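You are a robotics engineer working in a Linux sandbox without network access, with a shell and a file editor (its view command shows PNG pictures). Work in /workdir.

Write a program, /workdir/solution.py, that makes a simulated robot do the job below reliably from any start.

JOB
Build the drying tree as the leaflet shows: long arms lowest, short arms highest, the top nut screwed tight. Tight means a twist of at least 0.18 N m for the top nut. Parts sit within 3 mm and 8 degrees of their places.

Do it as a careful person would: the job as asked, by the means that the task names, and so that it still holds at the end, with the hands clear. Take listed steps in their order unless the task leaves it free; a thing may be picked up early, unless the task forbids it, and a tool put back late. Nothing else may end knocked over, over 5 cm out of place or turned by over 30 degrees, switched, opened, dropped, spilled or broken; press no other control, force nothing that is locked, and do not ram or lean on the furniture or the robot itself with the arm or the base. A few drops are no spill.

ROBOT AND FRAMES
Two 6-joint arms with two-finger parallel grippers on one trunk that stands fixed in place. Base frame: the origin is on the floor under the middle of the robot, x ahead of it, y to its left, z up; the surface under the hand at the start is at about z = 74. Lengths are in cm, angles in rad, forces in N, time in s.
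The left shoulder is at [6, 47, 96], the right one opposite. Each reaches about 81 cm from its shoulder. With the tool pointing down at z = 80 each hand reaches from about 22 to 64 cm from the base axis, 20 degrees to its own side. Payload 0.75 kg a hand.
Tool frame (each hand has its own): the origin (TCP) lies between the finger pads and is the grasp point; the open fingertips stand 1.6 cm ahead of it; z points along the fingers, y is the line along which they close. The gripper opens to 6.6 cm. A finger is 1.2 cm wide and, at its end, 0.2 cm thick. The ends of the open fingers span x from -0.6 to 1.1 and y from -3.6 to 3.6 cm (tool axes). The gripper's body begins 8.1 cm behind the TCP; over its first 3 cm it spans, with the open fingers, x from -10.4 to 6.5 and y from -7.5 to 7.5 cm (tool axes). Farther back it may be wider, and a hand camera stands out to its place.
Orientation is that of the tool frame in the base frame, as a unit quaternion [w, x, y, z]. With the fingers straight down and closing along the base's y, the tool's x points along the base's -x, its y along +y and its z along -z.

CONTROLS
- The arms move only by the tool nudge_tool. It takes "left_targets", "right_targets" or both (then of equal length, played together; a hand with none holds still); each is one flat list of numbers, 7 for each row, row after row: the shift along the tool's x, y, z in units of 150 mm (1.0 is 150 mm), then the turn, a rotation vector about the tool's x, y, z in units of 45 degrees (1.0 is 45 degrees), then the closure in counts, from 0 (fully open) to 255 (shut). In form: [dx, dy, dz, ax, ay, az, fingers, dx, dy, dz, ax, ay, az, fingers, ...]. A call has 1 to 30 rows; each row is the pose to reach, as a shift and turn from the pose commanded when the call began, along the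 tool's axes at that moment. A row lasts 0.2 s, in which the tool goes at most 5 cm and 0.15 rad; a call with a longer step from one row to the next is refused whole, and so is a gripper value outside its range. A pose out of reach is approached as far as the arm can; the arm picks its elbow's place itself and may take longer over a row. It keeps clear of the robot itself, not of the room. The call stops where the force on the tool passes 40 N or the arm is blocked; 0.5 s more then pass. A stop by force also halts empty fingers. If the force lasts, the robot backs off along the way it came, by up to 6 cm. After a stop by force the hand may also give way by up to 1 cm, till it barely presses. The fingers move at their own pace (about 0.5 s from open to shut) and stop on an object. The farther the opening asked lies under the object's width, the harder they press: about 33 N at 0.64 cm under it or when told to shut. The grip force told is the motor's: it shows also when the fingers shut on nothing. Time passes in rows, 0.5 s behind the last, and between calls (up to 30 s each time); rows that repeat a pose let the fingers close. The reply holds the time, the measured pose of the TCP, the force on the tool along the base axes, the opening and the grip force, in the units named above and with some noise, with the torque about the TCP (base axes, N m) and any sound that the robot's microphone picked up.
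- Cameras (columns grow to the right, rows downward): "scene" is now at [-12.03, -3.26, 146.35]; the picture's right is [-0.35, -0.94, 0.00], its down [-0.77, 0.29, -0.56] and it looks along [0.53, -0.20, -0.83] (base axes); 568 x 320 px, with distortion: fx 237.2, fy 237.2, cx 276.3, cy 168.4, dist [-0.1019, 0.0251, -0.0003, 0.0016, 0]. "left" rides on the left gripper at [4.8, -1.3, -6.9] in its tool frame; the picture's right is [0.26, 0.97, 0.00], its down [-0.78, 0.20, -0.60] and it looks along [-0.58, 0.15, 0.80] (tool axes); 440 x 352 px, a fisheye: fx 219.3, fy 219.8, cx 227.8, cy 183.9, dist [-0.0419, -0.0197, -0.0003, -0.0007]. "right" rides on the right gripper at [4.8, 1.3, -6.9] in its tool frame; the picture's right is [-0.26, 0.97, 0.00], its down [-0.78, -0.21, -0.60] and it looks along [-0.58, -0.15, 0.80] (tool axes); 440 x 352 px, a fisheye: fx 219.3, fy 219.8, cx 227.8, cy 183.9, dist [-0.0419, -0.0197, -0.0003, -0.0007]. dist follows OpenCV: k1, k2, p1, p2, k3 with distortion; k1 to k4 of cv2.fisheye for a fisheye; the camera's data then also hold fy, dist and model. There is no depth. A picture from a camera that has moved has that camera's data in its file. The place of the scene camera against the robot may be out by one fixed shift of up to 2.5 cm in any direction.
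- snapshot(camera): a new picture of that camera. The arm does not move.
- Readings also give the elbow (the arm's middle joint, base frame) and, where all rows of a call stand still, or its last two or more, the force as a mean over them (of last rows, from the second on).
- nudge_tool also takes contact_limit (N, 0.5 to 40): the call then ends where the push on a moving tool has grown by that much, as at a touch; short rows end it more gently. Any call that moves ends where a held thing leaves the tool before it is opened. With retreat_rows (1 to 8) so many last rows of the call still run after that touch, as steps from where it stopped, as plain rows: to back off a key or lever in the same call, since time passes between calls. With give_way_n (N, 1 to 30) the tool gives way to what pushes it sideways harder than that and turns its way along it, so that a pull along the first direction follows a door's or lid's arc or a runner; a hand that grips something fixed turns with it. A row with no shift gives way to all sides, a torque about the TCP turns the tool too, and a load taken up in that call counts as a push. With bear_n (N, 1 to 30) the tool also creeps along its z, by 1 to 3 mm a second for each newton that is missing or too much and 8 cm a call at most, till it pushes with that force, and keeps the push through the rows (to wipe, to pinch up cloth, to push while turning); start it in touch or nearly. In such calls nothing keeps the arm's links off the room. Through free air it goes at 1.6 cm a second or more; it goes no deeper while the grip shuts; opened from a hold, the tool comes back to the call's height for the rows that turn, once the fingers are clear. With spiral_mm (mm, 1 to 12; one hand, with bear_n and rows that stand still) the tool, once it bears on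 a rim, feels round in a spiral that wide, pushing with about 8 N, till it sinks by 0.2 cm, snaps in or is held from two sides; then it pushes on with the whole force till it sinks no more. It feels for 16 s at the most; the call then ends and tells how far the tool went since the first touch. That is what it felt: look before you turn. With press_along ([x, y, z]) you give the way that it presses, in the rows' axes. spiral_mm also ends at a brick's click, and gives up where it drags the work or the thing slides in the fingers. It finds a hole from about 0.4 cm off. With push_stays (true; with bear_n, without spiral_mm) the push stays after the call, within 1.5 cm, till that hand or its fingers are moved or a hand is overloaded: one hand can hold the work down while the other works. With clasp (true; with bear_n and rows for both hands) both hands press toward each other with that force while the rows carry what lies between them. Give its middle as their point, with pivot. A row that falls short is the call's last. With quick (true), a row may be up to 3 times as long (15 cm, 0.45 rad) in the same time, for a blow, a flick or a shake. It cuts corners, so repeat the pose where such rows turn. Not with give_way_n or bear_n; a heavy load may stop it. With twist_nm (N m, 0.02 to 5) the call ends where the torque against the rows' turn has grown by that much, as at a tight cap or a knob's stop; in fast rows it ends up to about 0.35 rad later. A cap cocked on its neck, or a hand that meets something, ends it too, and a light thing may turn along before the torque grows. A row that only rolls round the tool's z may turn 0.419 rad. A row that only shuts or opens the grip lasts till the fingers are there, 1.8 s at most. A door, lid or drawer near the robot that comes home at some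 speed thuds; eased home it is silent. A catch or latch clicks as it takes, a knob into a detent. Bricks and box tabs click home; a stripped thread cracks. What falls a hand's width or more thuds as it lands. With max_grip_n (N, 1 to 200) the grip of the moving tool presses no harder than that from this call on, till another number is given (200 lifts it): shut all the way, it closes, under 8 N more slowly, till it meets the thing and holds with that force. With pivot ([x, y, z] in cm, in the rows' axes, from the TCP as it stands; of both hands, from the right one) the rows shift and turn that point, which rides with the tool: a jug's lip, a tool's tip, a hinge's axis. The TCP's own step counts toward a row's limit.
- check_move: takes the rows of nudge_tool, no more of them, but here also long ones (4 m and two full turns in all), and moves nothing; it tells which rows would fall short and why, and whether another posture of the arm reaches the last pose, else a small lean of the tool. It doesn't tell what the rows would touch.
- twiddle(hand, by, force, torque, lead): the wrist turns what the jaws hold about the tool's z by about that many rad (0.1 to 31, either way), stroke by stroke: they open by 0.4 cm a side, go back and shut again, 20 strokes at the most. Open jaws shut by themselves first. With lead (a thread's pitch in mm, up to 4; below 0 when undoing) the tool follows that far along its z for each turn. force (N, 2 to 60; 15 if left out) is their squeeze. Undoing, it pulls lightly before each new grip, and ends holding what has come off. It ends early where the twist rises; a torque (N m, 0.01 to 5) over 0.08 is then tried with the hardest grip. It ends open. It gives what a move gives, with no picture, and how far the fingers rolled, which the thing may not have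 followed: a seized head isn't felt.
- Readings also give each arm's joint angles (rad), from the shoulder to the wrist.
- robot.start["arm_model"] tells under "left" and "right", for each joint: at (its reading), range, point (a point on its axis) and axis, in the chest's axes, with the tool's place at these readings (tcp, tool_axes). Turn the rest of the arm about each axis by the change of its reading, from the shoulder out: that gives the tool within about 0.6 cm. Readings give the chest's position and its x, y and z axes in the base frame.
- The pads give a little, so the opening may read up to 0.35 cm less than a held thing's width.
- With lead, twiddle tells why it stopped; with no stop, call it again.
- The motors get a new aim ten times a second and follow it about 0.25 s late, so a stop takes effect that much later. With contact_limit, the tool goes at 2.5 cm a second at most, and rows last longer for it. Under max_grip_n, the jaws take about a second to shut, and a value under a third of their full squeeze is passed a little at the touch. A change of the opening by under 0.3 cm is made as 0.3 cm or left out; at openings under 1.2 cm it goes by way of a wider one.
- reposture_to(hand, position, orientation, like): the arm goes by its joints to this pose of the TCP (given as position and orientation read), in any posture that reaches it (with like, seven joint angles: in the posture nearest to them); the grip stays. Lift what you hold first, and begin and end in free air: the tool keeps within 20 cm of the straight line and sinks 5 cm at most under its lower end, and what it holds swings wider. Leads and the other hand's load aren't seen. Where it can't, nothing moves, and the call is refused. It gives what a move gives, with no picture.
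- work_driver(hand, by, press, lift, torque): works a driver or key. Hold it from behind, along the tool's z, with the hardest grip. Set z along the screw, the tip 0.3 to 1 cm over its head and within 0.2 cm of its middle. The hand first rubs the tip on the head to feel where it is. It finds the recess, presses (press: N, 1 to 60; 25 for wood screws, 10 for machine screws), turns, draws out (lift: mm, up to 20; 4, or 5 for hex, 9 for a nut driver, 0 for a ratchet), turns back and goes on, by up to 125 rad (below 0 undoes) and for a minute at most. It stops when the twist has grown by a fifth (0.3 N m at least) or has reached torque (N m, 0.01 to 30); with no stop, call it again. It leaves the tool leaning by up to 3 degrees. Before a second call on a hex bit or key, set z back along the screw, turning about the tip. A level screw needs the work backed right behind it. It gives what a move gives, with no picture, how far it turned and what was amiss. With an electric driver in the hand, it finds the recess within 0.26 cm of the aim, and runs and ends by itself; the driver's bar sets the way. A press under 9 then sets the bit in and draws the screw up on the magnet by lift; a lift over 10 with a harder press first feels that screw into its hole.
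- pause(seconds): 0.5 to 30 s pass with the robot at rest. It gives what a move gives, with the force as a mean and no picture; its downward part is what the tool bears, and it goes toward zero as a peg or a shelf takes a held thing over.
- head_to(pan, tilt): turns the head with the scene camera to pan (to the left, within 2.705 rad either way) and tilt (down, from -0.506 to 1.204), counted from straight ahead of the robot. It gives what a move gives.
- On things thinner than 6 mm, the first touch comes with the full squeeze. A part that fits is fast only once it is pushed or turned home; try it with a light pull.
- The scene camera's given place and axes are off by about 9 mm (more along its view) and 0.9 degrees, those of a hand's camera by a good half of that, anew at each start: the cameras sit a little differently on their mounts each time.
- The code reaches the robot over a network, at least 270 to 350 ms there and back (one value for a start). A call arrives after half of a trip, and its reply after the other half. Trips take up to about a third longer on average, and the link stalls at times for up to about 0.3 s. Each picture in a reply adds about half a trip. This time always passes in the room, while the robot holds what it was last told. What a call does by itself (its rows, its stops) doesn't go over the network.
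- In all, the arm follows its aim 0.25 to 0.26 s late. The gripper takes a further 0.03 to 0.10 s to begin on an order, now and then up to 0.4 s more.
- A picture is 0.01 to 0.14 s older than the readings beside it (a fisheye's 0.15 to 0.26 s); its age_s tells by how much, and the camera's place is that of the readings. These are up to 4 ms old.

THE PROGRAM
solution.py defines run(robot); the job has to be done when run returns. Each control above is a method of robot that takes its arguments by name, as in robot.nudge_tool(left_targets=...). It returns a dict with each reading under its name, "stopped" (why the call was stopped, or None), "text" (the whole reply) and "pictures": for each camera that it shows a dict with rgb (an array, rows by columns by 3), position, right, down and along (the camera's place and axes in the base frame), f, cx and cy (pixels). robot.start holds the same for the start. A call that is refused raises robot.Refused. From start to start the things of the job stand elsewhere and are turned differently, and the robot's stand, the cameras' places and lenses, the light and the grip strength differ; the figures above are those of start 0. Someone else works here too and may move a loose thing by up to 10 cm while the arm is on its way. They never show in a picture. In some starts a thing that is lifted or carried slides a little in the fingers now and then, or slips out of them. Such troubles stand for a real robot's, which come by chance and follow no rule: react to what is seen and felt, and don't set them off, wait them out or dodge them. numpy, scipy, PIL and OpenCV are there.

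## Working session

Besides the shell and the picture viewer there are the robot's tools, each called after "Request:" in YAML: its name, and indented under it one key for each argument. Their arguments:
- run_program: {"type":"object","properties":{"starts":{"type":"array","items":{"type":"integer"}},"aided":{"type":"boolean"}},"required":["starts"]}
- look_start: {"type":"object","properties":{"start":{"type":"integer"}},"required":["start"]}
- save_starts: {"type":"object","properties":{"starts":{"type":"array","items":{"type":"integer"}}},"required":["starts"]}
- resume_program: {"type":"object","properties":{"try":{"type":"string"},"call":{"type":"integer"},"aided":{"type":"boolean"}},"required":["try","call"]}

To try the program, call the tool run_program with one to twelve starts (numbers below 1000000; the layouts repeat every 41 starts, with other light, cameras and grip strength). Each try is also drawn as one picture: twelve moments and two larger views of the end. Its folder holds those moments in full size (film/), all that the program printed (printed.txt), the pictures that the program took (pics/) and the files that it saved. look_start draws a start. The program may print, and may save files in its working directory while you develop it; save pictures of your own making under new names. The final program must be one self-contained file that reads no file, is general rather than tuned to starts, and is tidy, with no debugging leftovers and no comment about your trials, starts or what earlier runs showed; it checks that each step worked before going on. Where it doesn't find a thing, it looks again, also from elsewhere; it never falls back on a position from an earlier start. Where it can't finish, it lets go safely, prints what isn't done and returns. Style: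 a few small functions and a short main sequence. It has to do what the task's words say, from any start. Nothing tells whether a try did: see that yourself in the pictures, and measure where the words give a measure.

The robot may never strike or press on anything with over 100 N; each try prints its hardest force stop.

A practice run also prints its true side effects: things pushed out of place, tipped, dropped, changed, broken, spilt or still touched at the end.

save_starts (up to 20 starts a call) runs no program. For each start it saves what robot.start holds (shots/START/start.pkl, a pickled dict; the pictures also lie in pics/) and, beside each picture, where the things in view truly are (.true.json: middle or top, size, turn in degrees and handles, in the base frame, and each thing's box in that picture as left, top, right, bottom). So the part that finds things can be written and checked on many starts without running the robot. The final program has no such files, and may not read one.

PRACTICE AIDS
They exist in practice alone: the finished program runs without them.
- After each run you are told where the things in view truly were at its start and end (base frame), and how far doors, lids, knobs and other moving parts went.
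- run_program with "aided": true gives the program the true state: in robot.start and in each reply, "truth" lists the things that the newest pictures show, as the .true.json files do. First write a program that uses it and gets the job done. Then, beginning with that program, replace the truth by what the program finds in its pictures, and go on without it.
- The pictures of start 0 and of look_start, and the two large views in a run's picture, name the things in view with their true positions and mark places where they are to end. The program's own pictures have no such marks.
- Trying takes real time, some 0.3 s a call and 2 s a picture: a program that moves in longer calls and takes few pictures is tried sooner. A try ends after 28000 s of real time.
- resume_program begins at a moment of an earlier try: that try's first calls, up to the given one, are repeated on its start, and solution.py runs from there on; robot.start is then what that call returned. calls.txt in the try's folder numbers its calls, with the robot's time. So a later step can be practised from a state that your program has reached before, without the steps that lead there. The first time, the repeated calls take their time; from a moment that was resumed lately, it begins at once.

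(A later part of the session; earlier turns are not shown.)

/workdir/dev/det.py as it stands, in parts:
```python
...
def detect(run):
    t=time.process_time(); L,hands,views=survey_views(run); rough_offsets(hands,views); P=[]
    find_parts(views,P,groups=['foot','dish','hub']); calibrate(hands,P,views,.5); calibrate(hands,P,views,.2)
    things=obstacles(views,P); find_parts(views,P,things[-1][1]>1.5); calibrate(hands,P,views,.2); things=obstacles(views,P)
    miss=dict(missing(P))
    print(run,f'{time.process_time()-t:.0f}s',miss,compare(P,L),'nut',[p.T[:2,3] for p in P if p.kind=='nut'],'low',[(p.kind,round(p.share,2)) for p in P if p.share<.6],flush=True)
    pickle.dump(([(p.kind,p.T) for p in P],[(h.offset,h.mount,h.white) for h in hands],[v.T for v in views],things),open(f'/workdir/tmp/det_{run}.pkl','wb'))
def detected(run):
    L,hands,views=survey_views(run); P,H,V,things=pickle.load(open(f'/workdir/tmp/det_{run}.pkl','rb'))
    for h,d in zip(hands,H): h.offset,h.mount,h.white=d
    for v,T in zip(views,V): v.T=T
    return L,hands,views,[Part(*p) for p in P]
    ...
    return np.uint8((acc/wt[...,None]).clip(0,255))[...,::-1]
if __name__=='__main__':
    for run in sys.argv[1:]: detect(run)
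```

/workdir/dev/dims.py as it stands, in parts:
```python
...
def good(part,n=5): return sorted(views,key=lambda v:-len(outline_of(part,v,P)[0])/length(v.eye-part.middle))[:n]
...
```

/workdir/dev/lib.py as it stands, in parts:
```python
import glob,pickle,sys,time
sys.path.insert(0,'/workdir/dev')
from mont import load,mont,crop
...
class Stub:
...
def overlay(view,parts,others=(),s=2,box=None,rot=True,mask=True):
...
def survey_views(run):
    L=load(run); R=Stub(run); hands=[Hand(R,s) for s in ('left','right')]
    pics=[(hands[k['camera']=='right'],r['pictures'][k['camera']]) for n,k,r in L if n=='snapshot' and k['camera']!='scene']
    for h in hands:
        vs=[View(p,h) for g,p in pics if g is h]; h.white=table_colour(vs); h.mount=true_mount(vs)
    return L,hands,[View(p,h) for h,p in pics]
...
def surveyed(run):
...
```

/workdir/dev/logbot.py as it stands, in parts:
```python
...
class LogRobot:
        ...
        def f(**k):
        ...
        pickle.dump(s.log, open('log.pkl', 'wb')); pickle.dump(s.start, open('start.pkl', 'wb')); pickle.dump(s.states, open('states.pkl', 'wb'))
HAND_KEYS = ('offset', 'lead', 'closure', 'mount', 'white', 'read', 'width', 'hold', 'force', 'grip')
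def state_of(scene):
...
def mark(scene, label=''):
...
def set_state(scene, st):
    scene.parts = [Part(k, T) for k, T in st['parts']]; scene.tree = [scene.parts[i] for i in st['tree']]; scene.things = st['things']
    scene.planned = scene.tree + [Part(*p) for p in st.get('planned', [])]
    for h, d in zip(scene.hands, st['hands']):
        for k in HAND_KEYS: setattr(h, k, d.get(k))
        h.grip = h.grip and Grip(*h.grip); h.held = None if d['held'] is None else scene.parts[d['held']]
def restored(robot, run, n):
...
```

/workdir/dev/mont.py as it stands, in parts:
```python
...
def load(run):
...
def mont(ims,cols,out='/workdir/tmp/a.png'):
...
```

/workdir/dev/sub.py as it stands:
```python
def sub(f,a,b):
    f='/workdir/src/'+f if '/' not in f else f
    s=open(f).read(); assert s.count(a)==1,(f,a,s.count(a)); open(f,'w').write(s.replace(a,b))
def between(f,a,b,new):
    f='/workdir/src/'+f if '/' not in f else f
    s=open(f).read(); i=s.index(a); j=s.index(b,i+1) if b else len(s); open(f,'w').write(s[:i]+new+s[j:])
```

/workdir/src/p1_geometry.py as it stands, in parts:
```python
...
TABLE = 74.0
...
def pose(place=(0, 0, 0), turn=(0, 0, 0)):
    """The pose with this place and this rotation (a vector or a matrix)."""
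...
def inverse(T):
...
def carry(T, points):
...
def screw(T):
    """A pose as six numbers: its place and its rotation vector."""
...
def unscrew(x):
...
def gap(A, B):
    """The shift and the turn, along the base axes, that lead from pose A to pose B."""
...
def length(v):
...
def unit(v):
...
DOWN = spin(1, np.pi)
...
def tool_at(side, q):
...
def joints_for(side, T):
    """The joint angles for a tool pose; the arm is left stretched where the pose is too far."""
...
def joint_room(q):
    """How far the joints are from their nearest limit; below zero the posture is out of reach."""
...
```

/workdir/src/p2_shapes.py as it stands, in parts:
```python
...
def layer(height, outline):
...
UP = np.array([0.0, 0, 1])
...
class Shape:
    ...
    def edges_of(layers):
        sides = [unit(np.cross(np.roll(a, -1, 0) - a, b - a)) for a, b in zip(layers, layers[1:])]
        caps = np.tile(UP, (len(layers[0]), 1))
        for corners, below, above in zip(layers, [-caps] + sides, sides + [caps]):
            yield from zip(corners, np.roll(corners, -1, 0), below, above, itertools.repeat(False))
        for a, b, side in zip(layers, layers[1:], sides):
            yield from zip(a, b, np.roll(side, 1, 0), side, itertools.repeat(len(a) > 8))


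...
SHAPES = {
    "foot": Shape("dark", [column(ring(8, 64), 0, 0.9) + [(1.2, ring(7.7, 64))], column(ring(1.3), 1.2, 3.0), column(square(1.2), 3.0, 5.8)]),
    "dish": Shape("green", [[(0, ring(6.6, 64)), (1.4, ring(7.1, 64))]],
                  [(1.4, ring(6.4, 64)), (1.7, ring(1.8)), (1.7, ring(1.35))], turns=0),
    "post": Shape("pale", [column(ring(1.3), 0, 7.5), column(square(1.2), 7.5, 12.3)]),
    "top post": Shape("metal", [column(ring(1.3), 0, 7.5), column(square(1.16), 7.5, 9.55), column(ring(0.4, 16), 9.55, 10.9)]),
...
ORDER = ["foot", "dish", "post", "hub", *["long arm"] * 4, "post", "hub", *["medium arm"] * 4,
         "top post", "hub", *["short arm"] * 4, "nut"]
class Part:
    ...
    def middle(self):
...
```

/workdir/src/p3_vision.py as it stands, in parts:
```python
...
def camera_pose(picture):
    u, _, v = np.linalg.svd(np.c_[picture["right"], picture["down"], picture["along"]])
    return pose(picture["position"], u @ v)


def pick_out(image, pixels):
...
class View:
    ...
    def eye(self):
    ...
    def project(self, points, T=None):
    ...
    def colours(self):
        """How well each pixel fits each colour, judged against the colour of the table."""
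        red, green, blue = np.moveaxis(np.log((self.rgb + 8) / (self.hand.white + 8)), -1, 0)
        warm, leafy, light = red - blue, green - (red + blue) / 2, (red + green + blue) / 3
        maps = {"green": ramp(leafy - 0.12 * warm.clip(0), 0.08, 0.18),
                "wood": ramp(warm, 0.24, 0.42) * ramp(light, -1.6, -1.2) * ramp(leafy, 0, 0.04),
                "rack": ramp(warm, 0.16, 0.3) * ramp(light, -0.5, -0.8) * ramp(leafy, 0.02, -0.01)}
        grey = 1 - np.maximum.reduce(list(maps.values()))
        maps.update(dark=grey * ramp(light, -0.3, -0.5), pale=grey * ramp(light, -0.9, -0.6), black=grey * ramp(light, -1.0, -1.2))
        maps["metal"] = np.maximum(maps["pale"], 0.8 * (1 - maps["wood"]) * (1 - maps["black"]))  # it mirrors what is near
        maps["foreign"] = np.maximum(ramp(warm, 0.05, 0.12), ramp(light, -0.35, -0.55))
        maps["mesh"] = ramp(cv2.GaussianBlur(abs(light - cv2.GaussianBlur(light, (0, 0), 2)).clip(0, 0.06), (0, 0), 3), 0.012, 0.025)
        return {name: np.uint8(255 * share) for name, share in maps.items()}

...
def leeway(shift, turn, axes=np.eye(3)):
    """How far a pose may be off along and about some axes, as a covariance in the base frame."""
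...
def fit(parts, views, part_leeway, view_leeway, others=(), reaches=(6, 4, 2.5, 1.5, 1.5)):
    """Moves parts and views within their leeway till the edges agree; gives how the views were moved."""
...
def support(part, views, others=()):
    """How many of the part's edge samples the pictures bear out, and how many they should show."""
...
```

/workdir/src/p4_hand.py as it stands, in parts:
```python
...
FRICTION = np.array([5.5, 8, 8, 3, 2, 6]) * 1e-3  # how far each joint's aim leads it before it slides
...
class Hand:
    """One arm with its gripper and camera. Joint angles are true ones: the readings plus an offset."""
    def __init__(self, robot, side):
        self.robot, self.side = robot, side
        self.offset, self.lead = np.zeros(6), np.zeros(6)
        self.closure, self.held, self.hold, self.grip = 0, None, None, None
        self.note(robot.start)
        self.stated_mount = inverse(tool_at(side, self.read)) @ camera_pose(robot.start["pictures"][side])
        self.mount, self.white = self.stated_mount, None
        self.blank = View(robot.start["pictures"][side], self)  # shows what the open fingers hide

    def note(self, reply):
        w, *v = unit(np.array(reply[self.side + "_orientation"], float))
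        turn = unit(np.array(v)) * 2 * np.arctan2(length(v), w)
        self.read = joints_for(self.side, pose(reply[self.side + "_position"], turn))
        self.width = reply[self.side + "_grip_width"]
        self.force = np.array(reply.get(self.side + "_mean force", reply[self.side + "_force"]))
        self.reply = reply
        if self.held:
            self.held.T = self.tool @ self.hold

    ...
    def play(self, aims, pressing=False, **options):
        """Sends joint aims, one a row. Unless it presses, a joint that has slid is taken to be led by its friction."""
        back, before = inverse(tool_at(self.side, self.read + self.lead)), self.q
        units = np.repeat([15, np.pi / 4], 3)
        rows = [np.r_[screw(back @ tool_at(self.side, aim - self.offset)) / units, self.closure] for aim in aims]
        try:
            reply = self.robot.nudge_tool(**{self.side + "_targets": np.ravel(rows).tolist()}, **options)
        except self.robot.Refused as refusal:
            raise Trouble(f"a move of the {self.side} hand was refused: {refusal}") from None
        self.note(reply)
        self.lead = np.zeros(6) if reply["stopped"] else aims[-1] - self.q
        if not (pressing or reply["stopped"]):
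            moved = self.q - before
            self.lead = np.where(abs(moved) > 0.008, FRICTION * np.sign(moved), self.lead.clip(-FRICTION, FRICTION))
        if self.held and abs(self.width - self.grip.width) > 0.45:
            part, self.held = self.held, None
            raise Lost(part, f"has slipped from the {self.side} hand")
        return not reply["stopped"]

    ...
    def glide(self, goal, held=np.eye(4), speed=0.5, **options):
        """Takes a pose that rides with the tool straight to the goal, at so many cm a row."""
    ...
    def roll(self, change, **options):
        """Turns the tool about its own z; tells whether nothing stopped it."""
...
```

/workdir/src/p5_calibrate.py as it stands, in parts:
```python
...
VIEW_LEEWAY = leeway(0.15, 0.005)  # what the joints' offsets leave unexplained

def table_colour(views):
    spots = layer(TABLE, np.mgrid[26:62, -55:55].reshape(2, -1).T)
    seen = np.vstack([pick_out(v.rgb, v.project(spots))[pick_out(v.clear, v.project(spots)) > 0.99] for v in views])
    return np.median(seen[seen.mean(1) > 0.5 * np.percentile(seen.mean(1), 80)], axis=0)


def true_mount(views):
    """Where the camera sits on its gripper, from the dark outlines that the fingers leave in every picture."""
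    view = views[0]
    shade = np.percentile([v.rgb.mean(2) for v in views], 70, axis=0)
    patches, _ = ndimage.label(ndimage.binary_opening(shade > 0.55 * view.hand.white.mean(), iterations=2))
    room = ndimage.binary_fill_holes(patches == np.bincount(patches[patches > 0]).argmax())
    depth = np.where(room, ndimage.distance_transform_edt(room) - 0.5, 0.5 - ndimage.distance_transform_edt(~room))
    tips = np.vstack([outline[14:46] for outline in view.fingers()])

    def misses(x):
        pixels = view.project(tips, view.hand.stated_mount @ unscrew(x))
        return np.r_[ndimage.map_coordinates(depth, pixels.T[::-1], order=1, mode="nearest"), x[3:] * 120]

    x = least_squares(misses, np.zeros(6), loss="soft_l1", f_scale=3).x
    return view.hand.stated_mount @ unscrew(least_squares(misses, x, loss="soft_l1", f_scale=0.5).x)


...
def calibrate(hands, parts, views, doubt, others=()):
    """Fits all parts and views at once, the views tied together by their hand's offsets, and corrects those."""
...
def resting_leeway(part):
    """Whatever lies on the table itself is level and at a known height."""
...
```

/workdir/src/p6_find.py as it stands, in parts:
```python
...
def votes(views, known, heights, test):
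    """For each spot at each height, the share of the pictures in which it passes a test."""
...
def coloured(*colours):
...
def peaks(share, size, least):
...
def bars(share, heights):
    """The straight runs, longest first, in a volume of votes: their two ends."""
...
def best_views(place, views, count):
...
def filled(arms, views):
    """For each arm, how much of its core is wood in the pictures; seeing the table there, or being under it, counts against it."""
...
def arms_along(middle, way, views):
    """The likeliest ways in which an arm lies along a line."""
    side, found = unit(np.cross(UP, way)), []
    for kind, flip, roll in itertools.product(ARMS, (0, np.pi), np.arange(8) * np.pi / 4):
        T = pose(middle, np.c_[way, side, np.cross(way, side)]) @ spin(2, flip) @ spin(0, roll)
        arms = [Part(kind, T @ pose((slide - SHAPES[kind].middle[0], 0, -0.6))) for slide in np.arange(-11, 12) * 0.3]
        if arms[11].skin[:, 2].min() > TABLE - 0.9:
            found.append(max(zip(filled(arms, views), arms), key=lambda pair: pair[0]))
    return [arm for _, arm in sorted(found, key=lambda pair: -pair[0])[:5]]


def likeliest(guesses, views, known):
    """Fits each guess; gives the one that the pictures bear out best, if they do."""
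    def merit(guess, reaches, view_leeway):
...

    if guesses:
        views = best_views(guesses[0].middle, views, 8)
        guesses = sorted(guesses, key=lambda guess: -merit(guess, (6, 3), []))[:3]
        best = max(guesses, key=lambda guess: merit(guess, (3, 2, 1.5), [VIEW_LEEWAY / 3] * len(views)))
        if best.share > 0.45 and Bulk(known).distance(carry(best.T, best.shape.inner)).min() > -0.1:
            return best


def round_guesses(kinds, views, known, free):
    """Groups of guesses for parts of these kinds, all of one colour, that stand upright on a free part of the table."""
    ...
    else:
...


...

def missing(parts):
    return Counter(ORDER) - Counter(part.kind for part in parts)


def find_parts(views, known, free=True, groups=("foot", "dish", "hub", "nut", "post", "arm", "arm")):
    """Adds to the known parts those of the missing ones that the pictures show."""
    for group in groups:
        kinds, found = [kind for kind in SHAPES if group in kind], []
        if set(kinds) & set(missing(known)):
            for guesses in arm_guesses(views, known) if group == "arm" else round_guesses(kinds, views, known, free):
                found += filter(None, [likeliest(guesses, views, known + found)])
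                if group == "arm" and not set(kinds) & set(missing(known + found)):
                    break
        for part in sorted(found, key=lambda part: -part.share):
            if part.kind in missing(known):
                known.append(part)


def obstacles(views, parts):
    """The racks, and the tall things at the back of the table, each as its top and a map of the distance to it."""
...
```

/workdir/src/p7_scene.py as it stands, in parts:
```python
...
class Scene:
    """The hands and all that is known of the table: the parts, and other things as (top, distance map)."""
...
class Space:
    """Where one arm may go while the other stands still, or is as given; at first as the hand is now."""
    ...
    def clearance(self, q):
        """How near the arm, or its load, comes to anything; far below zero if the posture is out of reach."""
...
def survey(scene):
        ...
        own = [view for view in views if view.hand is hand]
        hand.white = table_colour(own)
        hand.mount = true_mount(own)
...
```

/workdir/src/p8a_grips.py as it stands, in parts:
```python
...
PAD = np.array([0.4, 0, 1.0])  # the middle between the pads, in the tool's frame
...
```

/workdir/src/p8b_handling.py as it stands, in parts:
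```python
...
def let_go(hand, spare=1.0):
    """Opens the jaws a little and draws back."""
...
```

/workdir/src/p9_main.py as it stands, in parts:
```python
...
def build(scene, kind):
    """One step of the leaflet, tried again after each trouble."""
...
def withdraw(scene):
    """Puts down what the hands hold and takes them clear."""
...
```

```bash
cd /workdir/dev; python3 - <<'E'
from sub import *
between('p5_calibrate.py','def table_colour(','def true_mount(','''def palette(views):
    """The table's colour in some pictures, and how vivid the wood on it looks."""
    spots = layer(TABLE, np.mgrid[26:62, -55:55].reshape(2, -1).T)
    seen = np.vstack([pick_out(v.rgb, v.project(spots))[pick_out(v.clear, v.project(spots)) > 0.99] for v in views])
    white = np.median(seen[seen.mean(1) > 0.5 * np.percentile(seen.mean(1), 80)], axis=0)
    red, green, blue = np.log((seen + 8) / (white + 8)).T
    wood = (red - blue > 0.3) & (red > green) & (red > -0.3)
    return white, np.median(np.r_[(red - blue)[wood] / 0.6, 1])


''')
sub('p3_vision.py','''        warm, leafy, light = red - blue, green - (red + blue) / 2, (red + green + blue) / 3
''','''        warm, leafy, light = (red - blue) / self.hand.vivid, (green - (red + blue) / 2) / self.hand.vivid, (red + green + blue) / 3
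''')
sub('p4_hand.py','self.mount, self.white = self.stated_mount, None','self.mount, self.white, self.vivid = self.stated_mount, None, None')
sub('p7_scene.py','hand.white = table_colour(own)','hand.white, hand.vivid = palette(own)')
sub('./lib.py','h.white=table_colour(vs)','h.white,h.vivid=palette(vs)')
sub('./logbot.py',"'white', ","'white', 'vivid', ")
sub('./logbot.py',"        h.grip = h.grip and Grip","        h.vivid = h.vivid or 1; h.grip = h.grip and Grip")
E
cat > /workdir/tmp/q5.py <<'E'
import sys; sys.path.insert(0,'/workdir/dev')
from det import *
for run in sys.argv[1:]:
    L,hands,views,P=surveyed(run); calibrate(hands,P,views,.2); out=[]
    for p in P:
        if 'arm' not in p.kind: continue
        bv=best_views(p.middle,views,8); K=[o for o in P if o is not p]; long=p.shape.high[0,0]; res=[]
        for T in (p.T, p.T@pose((long-.6+.04,0,1.2),(0,np.pi,0))):
            g=Part(p.kind,T); iv=[copy(v) for v in bv]; fit([g],iv,[resting_leeway(g)],[VIEW_LEEWAY/3]*8,K,(3,2,1.5)); good,seen=support(g,iv,K); res.append((good-.45*seen,25*filled([g],iv)[0]))
        out.append(np.subtract(*res).round().astype(int).tolist())
    print(run,[round(float(h.vivid),2) for h in hands],out)
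E
python3 /workdir/tmp/q5.py 031_start{0,1,2,3} > /workdir/tmp/o1 & python3 /workdir/tmp/q5.py 031_start{4,5,6,17}; wait; cat /workdir/tmp/o1
```

```text
031_start4 [0.7, 0.75] [[63, 78], [54, 70], [59, 27], [111, 46], [48, 55], [99, 115], [91, 293], [45, 17], [151, 293], [105, 264], [58, 30], [135, 286]]
031_start5 [0.92, 0.89] [[97, 128], [87, 72], [157, 306], [80, 126], [91, 88], [102, 95], [55, 97], [93, 99], [86, 120], [69, 57], [82, 104], [77, 32]]
031_start6 [0.83, 0.89] [[65, 64], [57, 101], [83, 29], [51, 65], [86, 39], [92, 69], [81, 101], [49, 87], [115, 280], [137, 272], [69, 67], [133, 263]]
031_start17 [0.88, 0.87] [[134, 279], [82, 62], [140, 292], [63, 62], [108, 44], [95, 83], [-6, 58], [139, 282], [126, 273], [121, 244], [73, 29], [120, 269]]
031_start0 [0.92, 0.91] [[71, 69], [158, 257], [82, 99], [96, 140], [150, 261], [140, 307], [72, 61], [102, 109], [93, 281], [99, 106], [69, 42], [70, 40]]
031_start1 [0.84, 0.94] [[68, 77], [57, 96], [83, 87], [147, 301], [180, 281], [16, 36], [36, 46], [40, 77], [58, 67], [116, 271], [41, 58], [74, 42]]
031_start2 [0.99, 0.98] [[98, 85], [106, 33], [114, 98], [135, 234], [77, 47], [132, 313], [85, 41], [61, 42], [69, 62], [122, 79], [113, 283], [37, -520]]
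031_start3 [1.01, 1.08] [[153, 260], [80, 18], [85, 113], [65, 100], [123, 306], [36, 30], [96, 103], [87, 71], [99, 29], [89, 28], [66, 1], [59, 17]]
```

```bash
cd /workdir/dev; python3 - <<'E'
from sub import *
sub('p6_find.py','''        guesses = sorted(guesses, key=lambda guess: -merit(guess, (6, 3), []))[:3]
''','''        guesses = sorted(guesses, key=lambda guess: -merit(guess, (6, 3), []))[:3]
        if "arm" in guesses[0].kind:  # end for end and upside down, an arm looks much the same
            guesses.append(Part(guesses[0].kind, guesses[0].T @ pose((2 * guesses[0].shape.middle[0], 0, 1.2)) @ DOWN))
''')
sub('./det.py','(h.offset,h.mount,h.white) for','(h.offset,h.mount,h.white,h.vivid) for')
sub('./det.py','h.offset,h.mount,h.white=d','h.offset,h.mount,h.white,h.vivid=d')
E
export OMP_NUM_THREADS=1 OPENBLAS_NUM_THREADS=1; (python3 det.py 031_start{2,0,1,3} 010_start{40,37} & python3 det.py 031_start{17,4,5,6} 010_start{2,17}; wait)
```

```text
031_start17 43s {} [] nut [array([ 55.67, -45.19])] low [('foot', np.float64(0.57))]
031_start2 47s {} [] nut [array([ 67.72, -43.53])] low []
031_start4 45s {} [] nut [array([ 54.81, -35.32])] low [('foot', np.float64(0.6))]
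031_start0 42s {} [] nut [array([ 53.19, -20.33])] low []
031_start1 42s {} [] nut [array([ 61.91, -45.33])] low []
031_start5 53s {} [] nut [array([ 33.96, -50.17])] low []
031_start3 53s {} [] nut [array([ 50.24, -35.55])] low [('nut', np.float64(0.56))]
031_start6 48s {} [] nut [array([ 45.79, -42.25])] low [('foot', np.float64(0.49))]
010_start2 37s {'hub': 1} ['BAD hub [25.6, -61.9, 75.0] d=[22.29 21.71  0.01] tilt 0/0 yaw 38'] nut [array([ 67.82, -43.48])] low [('foot', np.float64(0.57))]
010_start40 60s {'long arm': 1} ['BAD long arm [37.1, -29.7, 76.5] d=[0.65 3.23 0.01] tilt 0/0 yaw -0', 'BAD medium arm [35.0, 27.8, 76.5] d=[22.75 10.78 -1.87] tilt 88/0 yaw -157'] nut [array([ 50.97, -49.78])] low []
010_start17 60s {'short arm': 1} [] nut [array([ 55.78, -45.08])] low []
010_start37 60s {'short arm': 1} [] nut [array([ 54.78, -57.09])] low [('foot', np.float64(0.56))]
```

```bash
cd /workdir/dev; python3 - <<'E'
from sub import *
sub('p2_shapes.py','below, above, itertools.repeat(False))','below, above, (below * above).sum(1) > 0.6)')
E
sed -i 's/if p.share<.6\]/if p.share<.66]/' det.py
export OMP_NUM_THREADS=1 OPENBLAS_NUM_THREADS=1; (python3 det.py 031_start{2,0,1,3} & python3 det.py 031_start{17,4,5,6}; wait)
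```

```text
031_start2 47s {} [] nut [array([ 67.8 , -43.55])] low []
031_start17 65s {} [] nut [array([ 55.67, -45.18])] low []
031_start0 41s {} ['BAD long arm [36.4, 16.6, 76.5] d=[0.37 0.38 1.  ] tilt 179/0 yaw -0'] nut [array([ 53.2 , -20.36])] low [('foot', np.float64(0.55))]
031_start4 41s {} [] nut [array([ 54.83, -35.32])] low []
031_start1 40s {} [] nut [array([ 61.82, -45.3 ])] low []
031_start5 51s {} ['BAD medium arm [29.1, -30.6, 76.5] d=[ 0.39 -0.52  1.02] tilt 178/0 yaw -1'] nut [array([ 33.97, -50.19])] low [('top post', np.float64(0.66)), ('post', np.float64(0.65))]
031_start3 43s {} [] nut [array([ 50.24, -35.56])] low [('nut', np.float64(0.6))]
031_start6 39s {} [] nut [array([ 45.79, -42.26])] low [('foot', np.float64(0.62)), ('post', np.float64(0.64))]
```

```bash
cd /workdir/dev; cat > /workdir/tmp/q6.py <<'E'
import sys; sys.path.insert(0,'/workdir/dev')
from det import *
run=sys.argv[1]; L,hands,views,P=detected(run)
p=[p for p in P if 'arm' in p.kind and p.T[2,2]<-.9][0]; print(p.kind,p.middle)
bv=best_views(p.middle,views,8); ims=[]
for K in ([o for o in P if o is not p],[o for o in P if 'arm' not in o.kind]):
    for T in (p.T, p.T@pose((2*p.shape.middle[0],0,1.2))@DOWN):
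        g=Part(p.kind,T); iv=[copy(v) for v in bv]; fit([g],iv,[resting_leeway(g)],[VIEW_LEEWAY/3]*8,K,(3,2,1.5)); good,seen=support(g,iv,K); print(g.T[2,2].round(2),g.middle,good.round(),seen,(good-.45*seen).round(),25*filled([g],iv)[0].round(1))
        if len(K)>15:
            for v in iv[:4]:
                u,w=np.int32(v.project(p.middle)).clip(95,[345,257]); ims.append(overlay(v,[g],K,2,(u-95,w-95,u+95,w+95)))
mont(ims,4,sys.argv[2])
E
python3 /workdir/tmp/q6.py 031_start0 /workdir/tmp/a.png;  python3 /workdir/tmp/q6.py 031_start5 /workdir/tmp/b.png
```

```text
long arm [36.77 16.98 77.5 ]
-1.0 [36.8  16.95 77.56] 1653.0 2097 709.0 1377.5
1.0 [36.82 16.96 76.63] 1663.0 2074 730.0 1397.5
-1.0 [36.8  16.95 77.56] 1653.0 2097 709.0 1377.5
1.0 [36.82 16.96 76.63] 1663.0 2074 730.0 1397.5
medium arm [ 29.49 -31.12  77.52]
-1.0 [ 29.49 -31.12  77.59] 1393.0 1881 546.0 1385.0
1.0 [ 29.5  -31.2   76.63] 1389.0 1860 552.0 1112.5
-1.0 [ 29.49 -31.12  77.59] 1393.0 1881 546.0 1385.0
1.0 [ 29.5  -31.2   76.63] 1389.0 1860 552.0 1112.5
```

View /workdir/tmp/a.png

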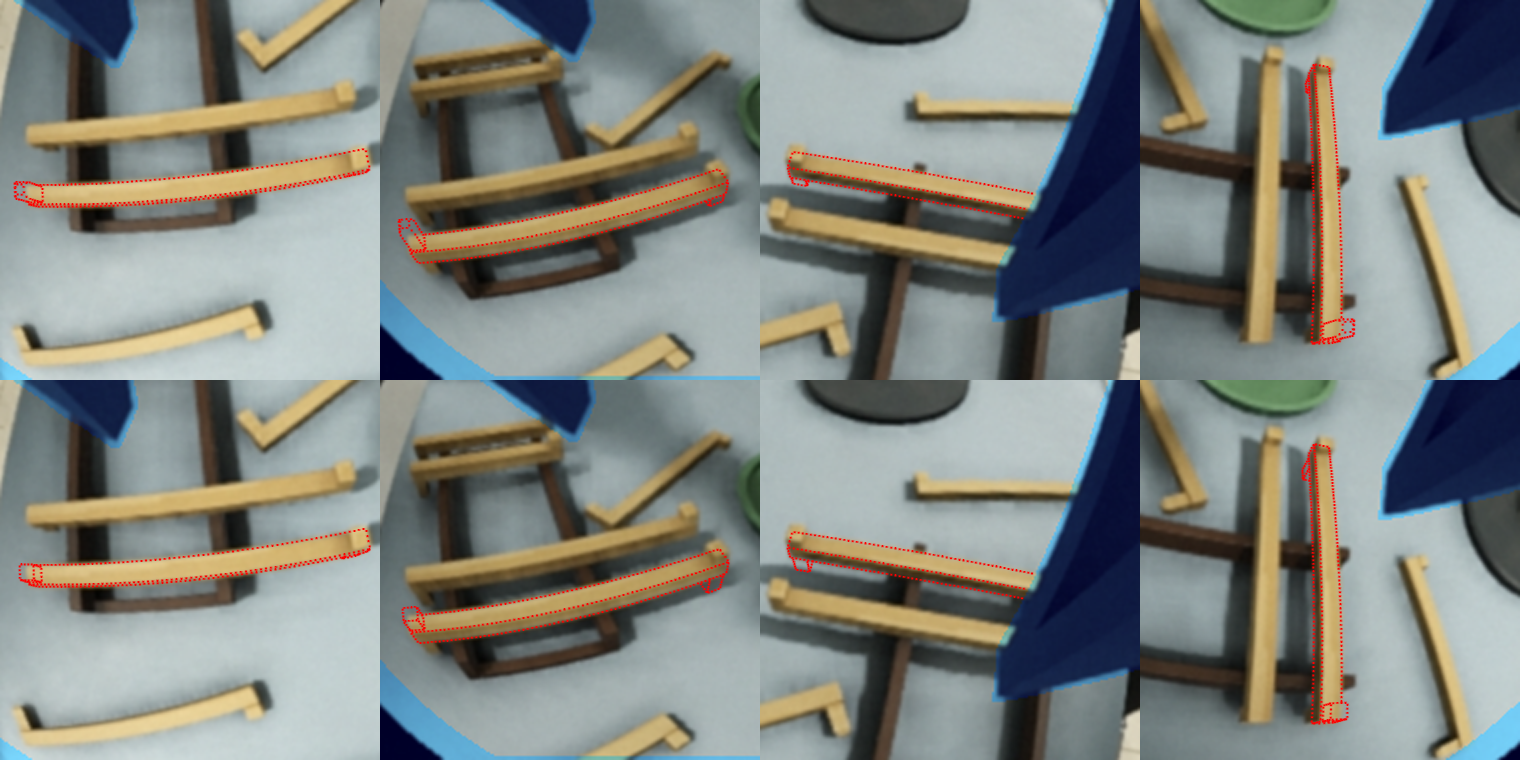

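```bash
cd /workdir/dev; python3 - <<'E'
from sub import *
between('p6_find.py','''        if "arm" in guesses[0].kind:  # end''','        best = max(guesses','')
between('p6_find.py','def round_guesses(','def missing(','''def upright_parts(kinds, views, known, free):
    """The parts of these kinds, all of one colour, that stand on a free part of the table, the surest first."""
    shape, found = SHAPES[kinds[0]], []
    if "post" in kinds[0]:
        seeds = peaks(free * votes(views, known, (1.5, 4, 6.5), flanked).mean(0), 0.2, 0.3)[:10]
    else:
        seeds = peaks(free * votes(views, known, [shape.high[0, -1] / 2], coloured(shape.colour))[0], 0.55 * shape.high[0, 0], 0.35)[:8]
    for seed in seeds:
        guesses = [Part(kind, pose((*seed, TABLE), yaw * UP)) for kind in kinds for yaw in np.arange(max(shape.turns, 1)) * np.pi / 8]
        found += filter(None, [likeliest(guesses, views, known + found)])
    return sorted(found, key=lambda part: -part.share)


def lying_arms(views, known):
    """The arms along the runs of wood in the pictures; once a bar is fitted, its peg and tip are sought anew."""
    heights = np.arange(0.3, 5.4, 0.5)
    for first, last in bars(votes(views, known, heights, coloured("wood")), heights):
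        near = [copy(view) for view in best_views((first + last) / 2, views, 9)]
        for arm in arms_along((first + last) / 2, unit(last - first), near)[:1]:
            fit([arm], near, [leeway(0.5, 0.1)], [VIEW_LEEWAY / 3] * len(near), known, (7, 4, 2.5))
            for count in (5, 3):
                arm = arm and likeliest(arms_along(carry(arm.T, (arm.shape.middle[0], 0, 0.6)), arm.T[:3, 0], near)[:count], views, known)
            yield from filter(None, [arm])


''')
between('p6_find.py','''    for group in groups:
        kinds, found''','def obstacles(','''    for group in groups:
        kinds = [kind for kind in SHAPES if group in kind]
        if set(kinds) & set(missing(known)):
            for part in lying_arms(views, known) if group == "arm" else upright_parts(kinds, views, known, free):
                if part.kind in missing(known):
                    known.append(part)
                if not set(kinds) & set(missing(known)):
                    break


''')
sub('p6_find.py','-pair[0])[:5]]','-pair[0])]')
E
export OMP_NUM_THREADS=1 OPENBLAS_NUM_THREADS=1; (python3 det.py 031_start{2,0,1,3} 010_start{40,37} & python3 det.py 031_start{17,4,5,6} 010_start{2,17}; wait)
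```

```text
031_start17 43s {} [] nut [array([ 55.66, -45.18])] low []
031_start2 52s {} [] nut [array([ 67.72, -43.53])] low []
031_start4 48s {} [] nut [array([ 54.83, -35.32])] low []
031_start0 46s {} [] nut [array([ 53.2 , -20.36])] low [('foot', np.float64(0.55))]
031_start1 43s {} [] nut [array([ 61.83, -45.31])] low []
031_start5 52s {} [] nut [array([ 33.97, -50.19])] low [('top post', np.float64(0.66)), ('post', np.float64(0.65))]
031_start3 44s {} [] nut [array([ 50.24, -35.56])] low [('nut', np.float64(0.6))]
031_start6 42s {} [] nut [array([ 45.78, -42.26])] low [('foot', np.float64(0.62)), ('post', np.float64(0.64))]
010_start2 38s {'hub': 1} ['BAD hub [25.6, -61.9, 75.0] d=[22.28 21.71  0.02] tilt 0/0 yaw 38'] nut [array([ 67.81, -43.47])] low []
010_start40 40s {} [] nut [array([ 51.  , -49.79])] low []
010_start37 55s {'short arm': 1} [] nut [array([ 54.75, -57.14])] low []
010_start17 57s {'short arm': 1} ['BAD medium arm [32.7, -0.8, 74.6] d=[ 14.58 -17.23   0.01] tilt 90/90 yaw -160'] nut [array([ 55.78, -45.07])] low [('hub', np.float64(0.64))]
```

```bash
cd /workdir/dev; cat > trace.py <<'E'


# ---- dev only: step trace
def _tilt(T): return round(float(np.degrees(np.arccos(np.clip(-T[2, 2], -1, 1)))))
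def _name(p): return f'{p.kind}@{p.middle[0]:.0f},{p.middle[1]:.0f}' + ('' if p.T[2, 2] > .95 else f'(up {p.T[2, 2]:.1f})')
def _say(scene, text):
    r = scene.robot; print(f'[{r.n}|{getattr(r, "clock", 0):.0f}s|{time.process_time():.0f}c] {text}', flush=True)
def traced(name, before=None, after=None):
    fn = globals()[name]
    def wrapper(*a, **k):
        if before: before(*a, **k)
        out = fn(*a, **k)
        if after: after(out, *a, **k)
        return out
    globals()[name] = wrapper
traced('take', lambda s, h, p, g, l: _say(s, f'  take {_name(p)} {h.side} tilt {_tilt(p.T @ inverse(g.hold))} w{g.width} {"fit" if g.fits else "-"} at {carry(inverse(g.hold), PAD).round(1)}'))
traced('set_down', lambda s, h: setattr(s, 'putting', h.held), lambda o, s, h: _say(s, f'  put {_name(s.putting)}'))
traced('hand_over', None, lambda o, s, h, w: _say(s, f'  handover {o} ({len(w)} grips)'))
traced('choose_site', None, lambda o, s, f: _say(s, f'  site {screw(o)[[0, 1, 5]]} from {screw(f.T)[[0, 1, 5]]}'))
traced('drag', None, lambda o, s, f, g: _say(s, f'  dragged to {screw(f.T)[[0, 1, 5]]} goal {screw(g)[[0, 1, 5]]}'))
traced('recover', lambda s, t: _say(s, f'TROUBLE {type(t).__name__}: {t}  <{" ".join(f.name for f in traceback.extract_tb(t.__traceback__) if f.name != "wrapper")}>'))
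traced('line_up', None, lambda o, s, h, b, pl, m: _say(s, f'  lined up {h.side} tilt {_tilt(h.tool)} room {joint_room(h.q):.2f}'))
traced('build', lambda s, k: (mark(s), _say(s, f'{len(s.tree) + 1} {k}')))
E
cat > dry.py <<'E'
from lib import *
import traceback
from scipy.spatial.transform import Rotation as Rot
exec(open('/workdir/dev/trace.py').read())
class Fake:
    class Refused(Exception): pass
    def __init__(s,run):
        s.start=Stub(run).start; s.r=dict(s.start); s.n=0; s.clock=0; s.T={}; s.floor={'left':0,'right':0}; s.states={}
        for h in ('left','right'):
            w,*v=unit(np.array(s.start[h+'_orientation'],float)); s.T[h]=pose(s.start[h+'_position'],unit(np.array(v))*2*np.arctan2(length(v),w))
    def nudge_tool(s,**k):
        s.n+=1
        for h in ('left','right'):
            if h+'_targets' in k:
                R=np.reshape(k[h+'_targets'],(-1,7)); assert len(R)<=30,len(R); s.clock+=len(R)*.2+1; P=[np.eye(4)]+[unscrew(r[:6]*np.repeat([15,np.pi/4],3)) for r in R]
                for a,b in zip(P,P[1:]):
                    g=gap(a,b)
                    if length(g[:3])>5 or length(g[3:])>(.419 if length(g[:3])<.01 else .15): raise s.Refused(str(g))
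                hand=s.scene.hands[h=='right']; q=joints_for(h,tool_at(h,hand.read+hand.lead)@P[-1]); d=q-hand.read; q=hand.read+d-d.clip(-FRICTION,FRICTION)
                s.T[h]=tool_at(h,q); s.r[h+'_position']=s.T[h][:3,3]; s.r[h+'_orientation']=np.roll(Rot.from_matrix(s.T[h][:3,:3]).as_quat(),1); s.r[h+'_grip_width']=max(s.floor[h],6.6*(1-R[-1,6]/255))
        s.r['stopped']=None; return dict(s.r)
    def snapshot(s,camera):
        s.n+=1; s.clock+=.6; h=s.scene.hands[camera=='right']; T=tool_at(camera,h.read)@h.stated_mount
        return {'pictures':{camera:{**s.start['pictures'][camera],'position':T[:3,3],'right':T[:3,0],'down':T[:3,1],'along':T[:3,2]}}}
find_near=lambda *a:None; check_hold=lambda *a:True; fit=lambda *a:None; support=lambda *a:(100,100); height_left=lambda *a:0; mark=lambda *a:None
look_again=lambda *a:None
def screw_down(scene,hand,goal): let_go(hand)
def slide(hand,goal): hand.glide(goal,hand.hold)
def thread(hand,mouth,depth): hand.glide(mouth,hand.hold); hand.robot.clock+=15; return True
traced('take',lambda s,h,p,g,l:s.robot.floor.__setitem__(h.side,g.width-.1))
_follow=Hand.follow
def follow(h,path,**k):
    sp=Space(h.robot.scene,h); q0=h.q; c=[sp.clearance(q) for q in np.linspace(q0,path[-1],25)]
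    if min(c[1:])<min(0.0,c[0]-.1): print('   !! clearance',np.round(c[0],2),np.round(min(c),2),np.round(c[-1],2),traceback.extract_stack()[-3].name)
    _follow(h,path,**k)
Hand.follow=follow
def scene_of(run):
    P,H,V,things=pickle.load(open(f'/workdir/tmp/det_{run}.pkl','rb')); sc=Scene(Fake(run)); sc.robot.scene=sc; sc.parts=[Part(*p) for p in P]; sc.things=things
    for h,d in zip(sc.hands,H): h.offset,h.mount,h.white,h.vivid=d
    return sc
def dry(run):
    sc=scene_of(run); print('=====',run)
    try:
        for kind in ORDER: build(sc,kind)
        withdraw(sc); _say(sc,'DONE')
    except Exception: traceback.print_exc(limit=-4,file=sys.stdout); _say(sc,'FAILED')
    return sc
if __name__=='__main__':
    for run in sys.argv[1:]: dry(run)
E
export OMP_NUM_THREADS=1 OPENBLAS_NUM_THREADS=1; timeout 550 python3 dry.py 031_start0 > ../tmp/d0 2>&1 & timeout 550 python3 dry.py 031_start6 > ../tmp/d6 2>&1; wait; cat ../tmp/d0; tail -30 ../tmp/d6
```

```text
===== 031_start0
[0|0s|0c] 1 foot
Traceback (most recent call last):
  File "<string>", line 12, in wrapper
  File "/workdir/src/p9_main.py", line 67, in build
    raise trouble
  File "/workdir/src/p9_main.py", line 64, in build
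    return place_foot(scene) if kind == "foot" else add_part(scene, kind)
           ~~~~~~~~~~^^^^^^^
  File "/workdir/src/p9_main.py", line 8, in place_foot
    raise Trouble("no foot has been found")
lib.Trouble: no foot has been found
[450|1006s|115c] FAILED
===== 031_start6
[0|0s|0c] 1 foot
Traceback (most recent call last):
  File "<string>", line 12, in wrapper
  File "/workdir/src/p9_main.py", line 67, in build
    raise trouble
  File "/workdir/src/p9_main.py", line 64, in build
    return place_foot(scene) if kind == "foot" else add_part(scene, kind)
           ~~~~~~~~~~^^^^^^^
  File "/workdir/src/p9_main.py", line 8, in place_foot
    raise Trouble("no foot has been found")
lib.Trouble: no foot has been found
[453|998s|129c] FAILED
```

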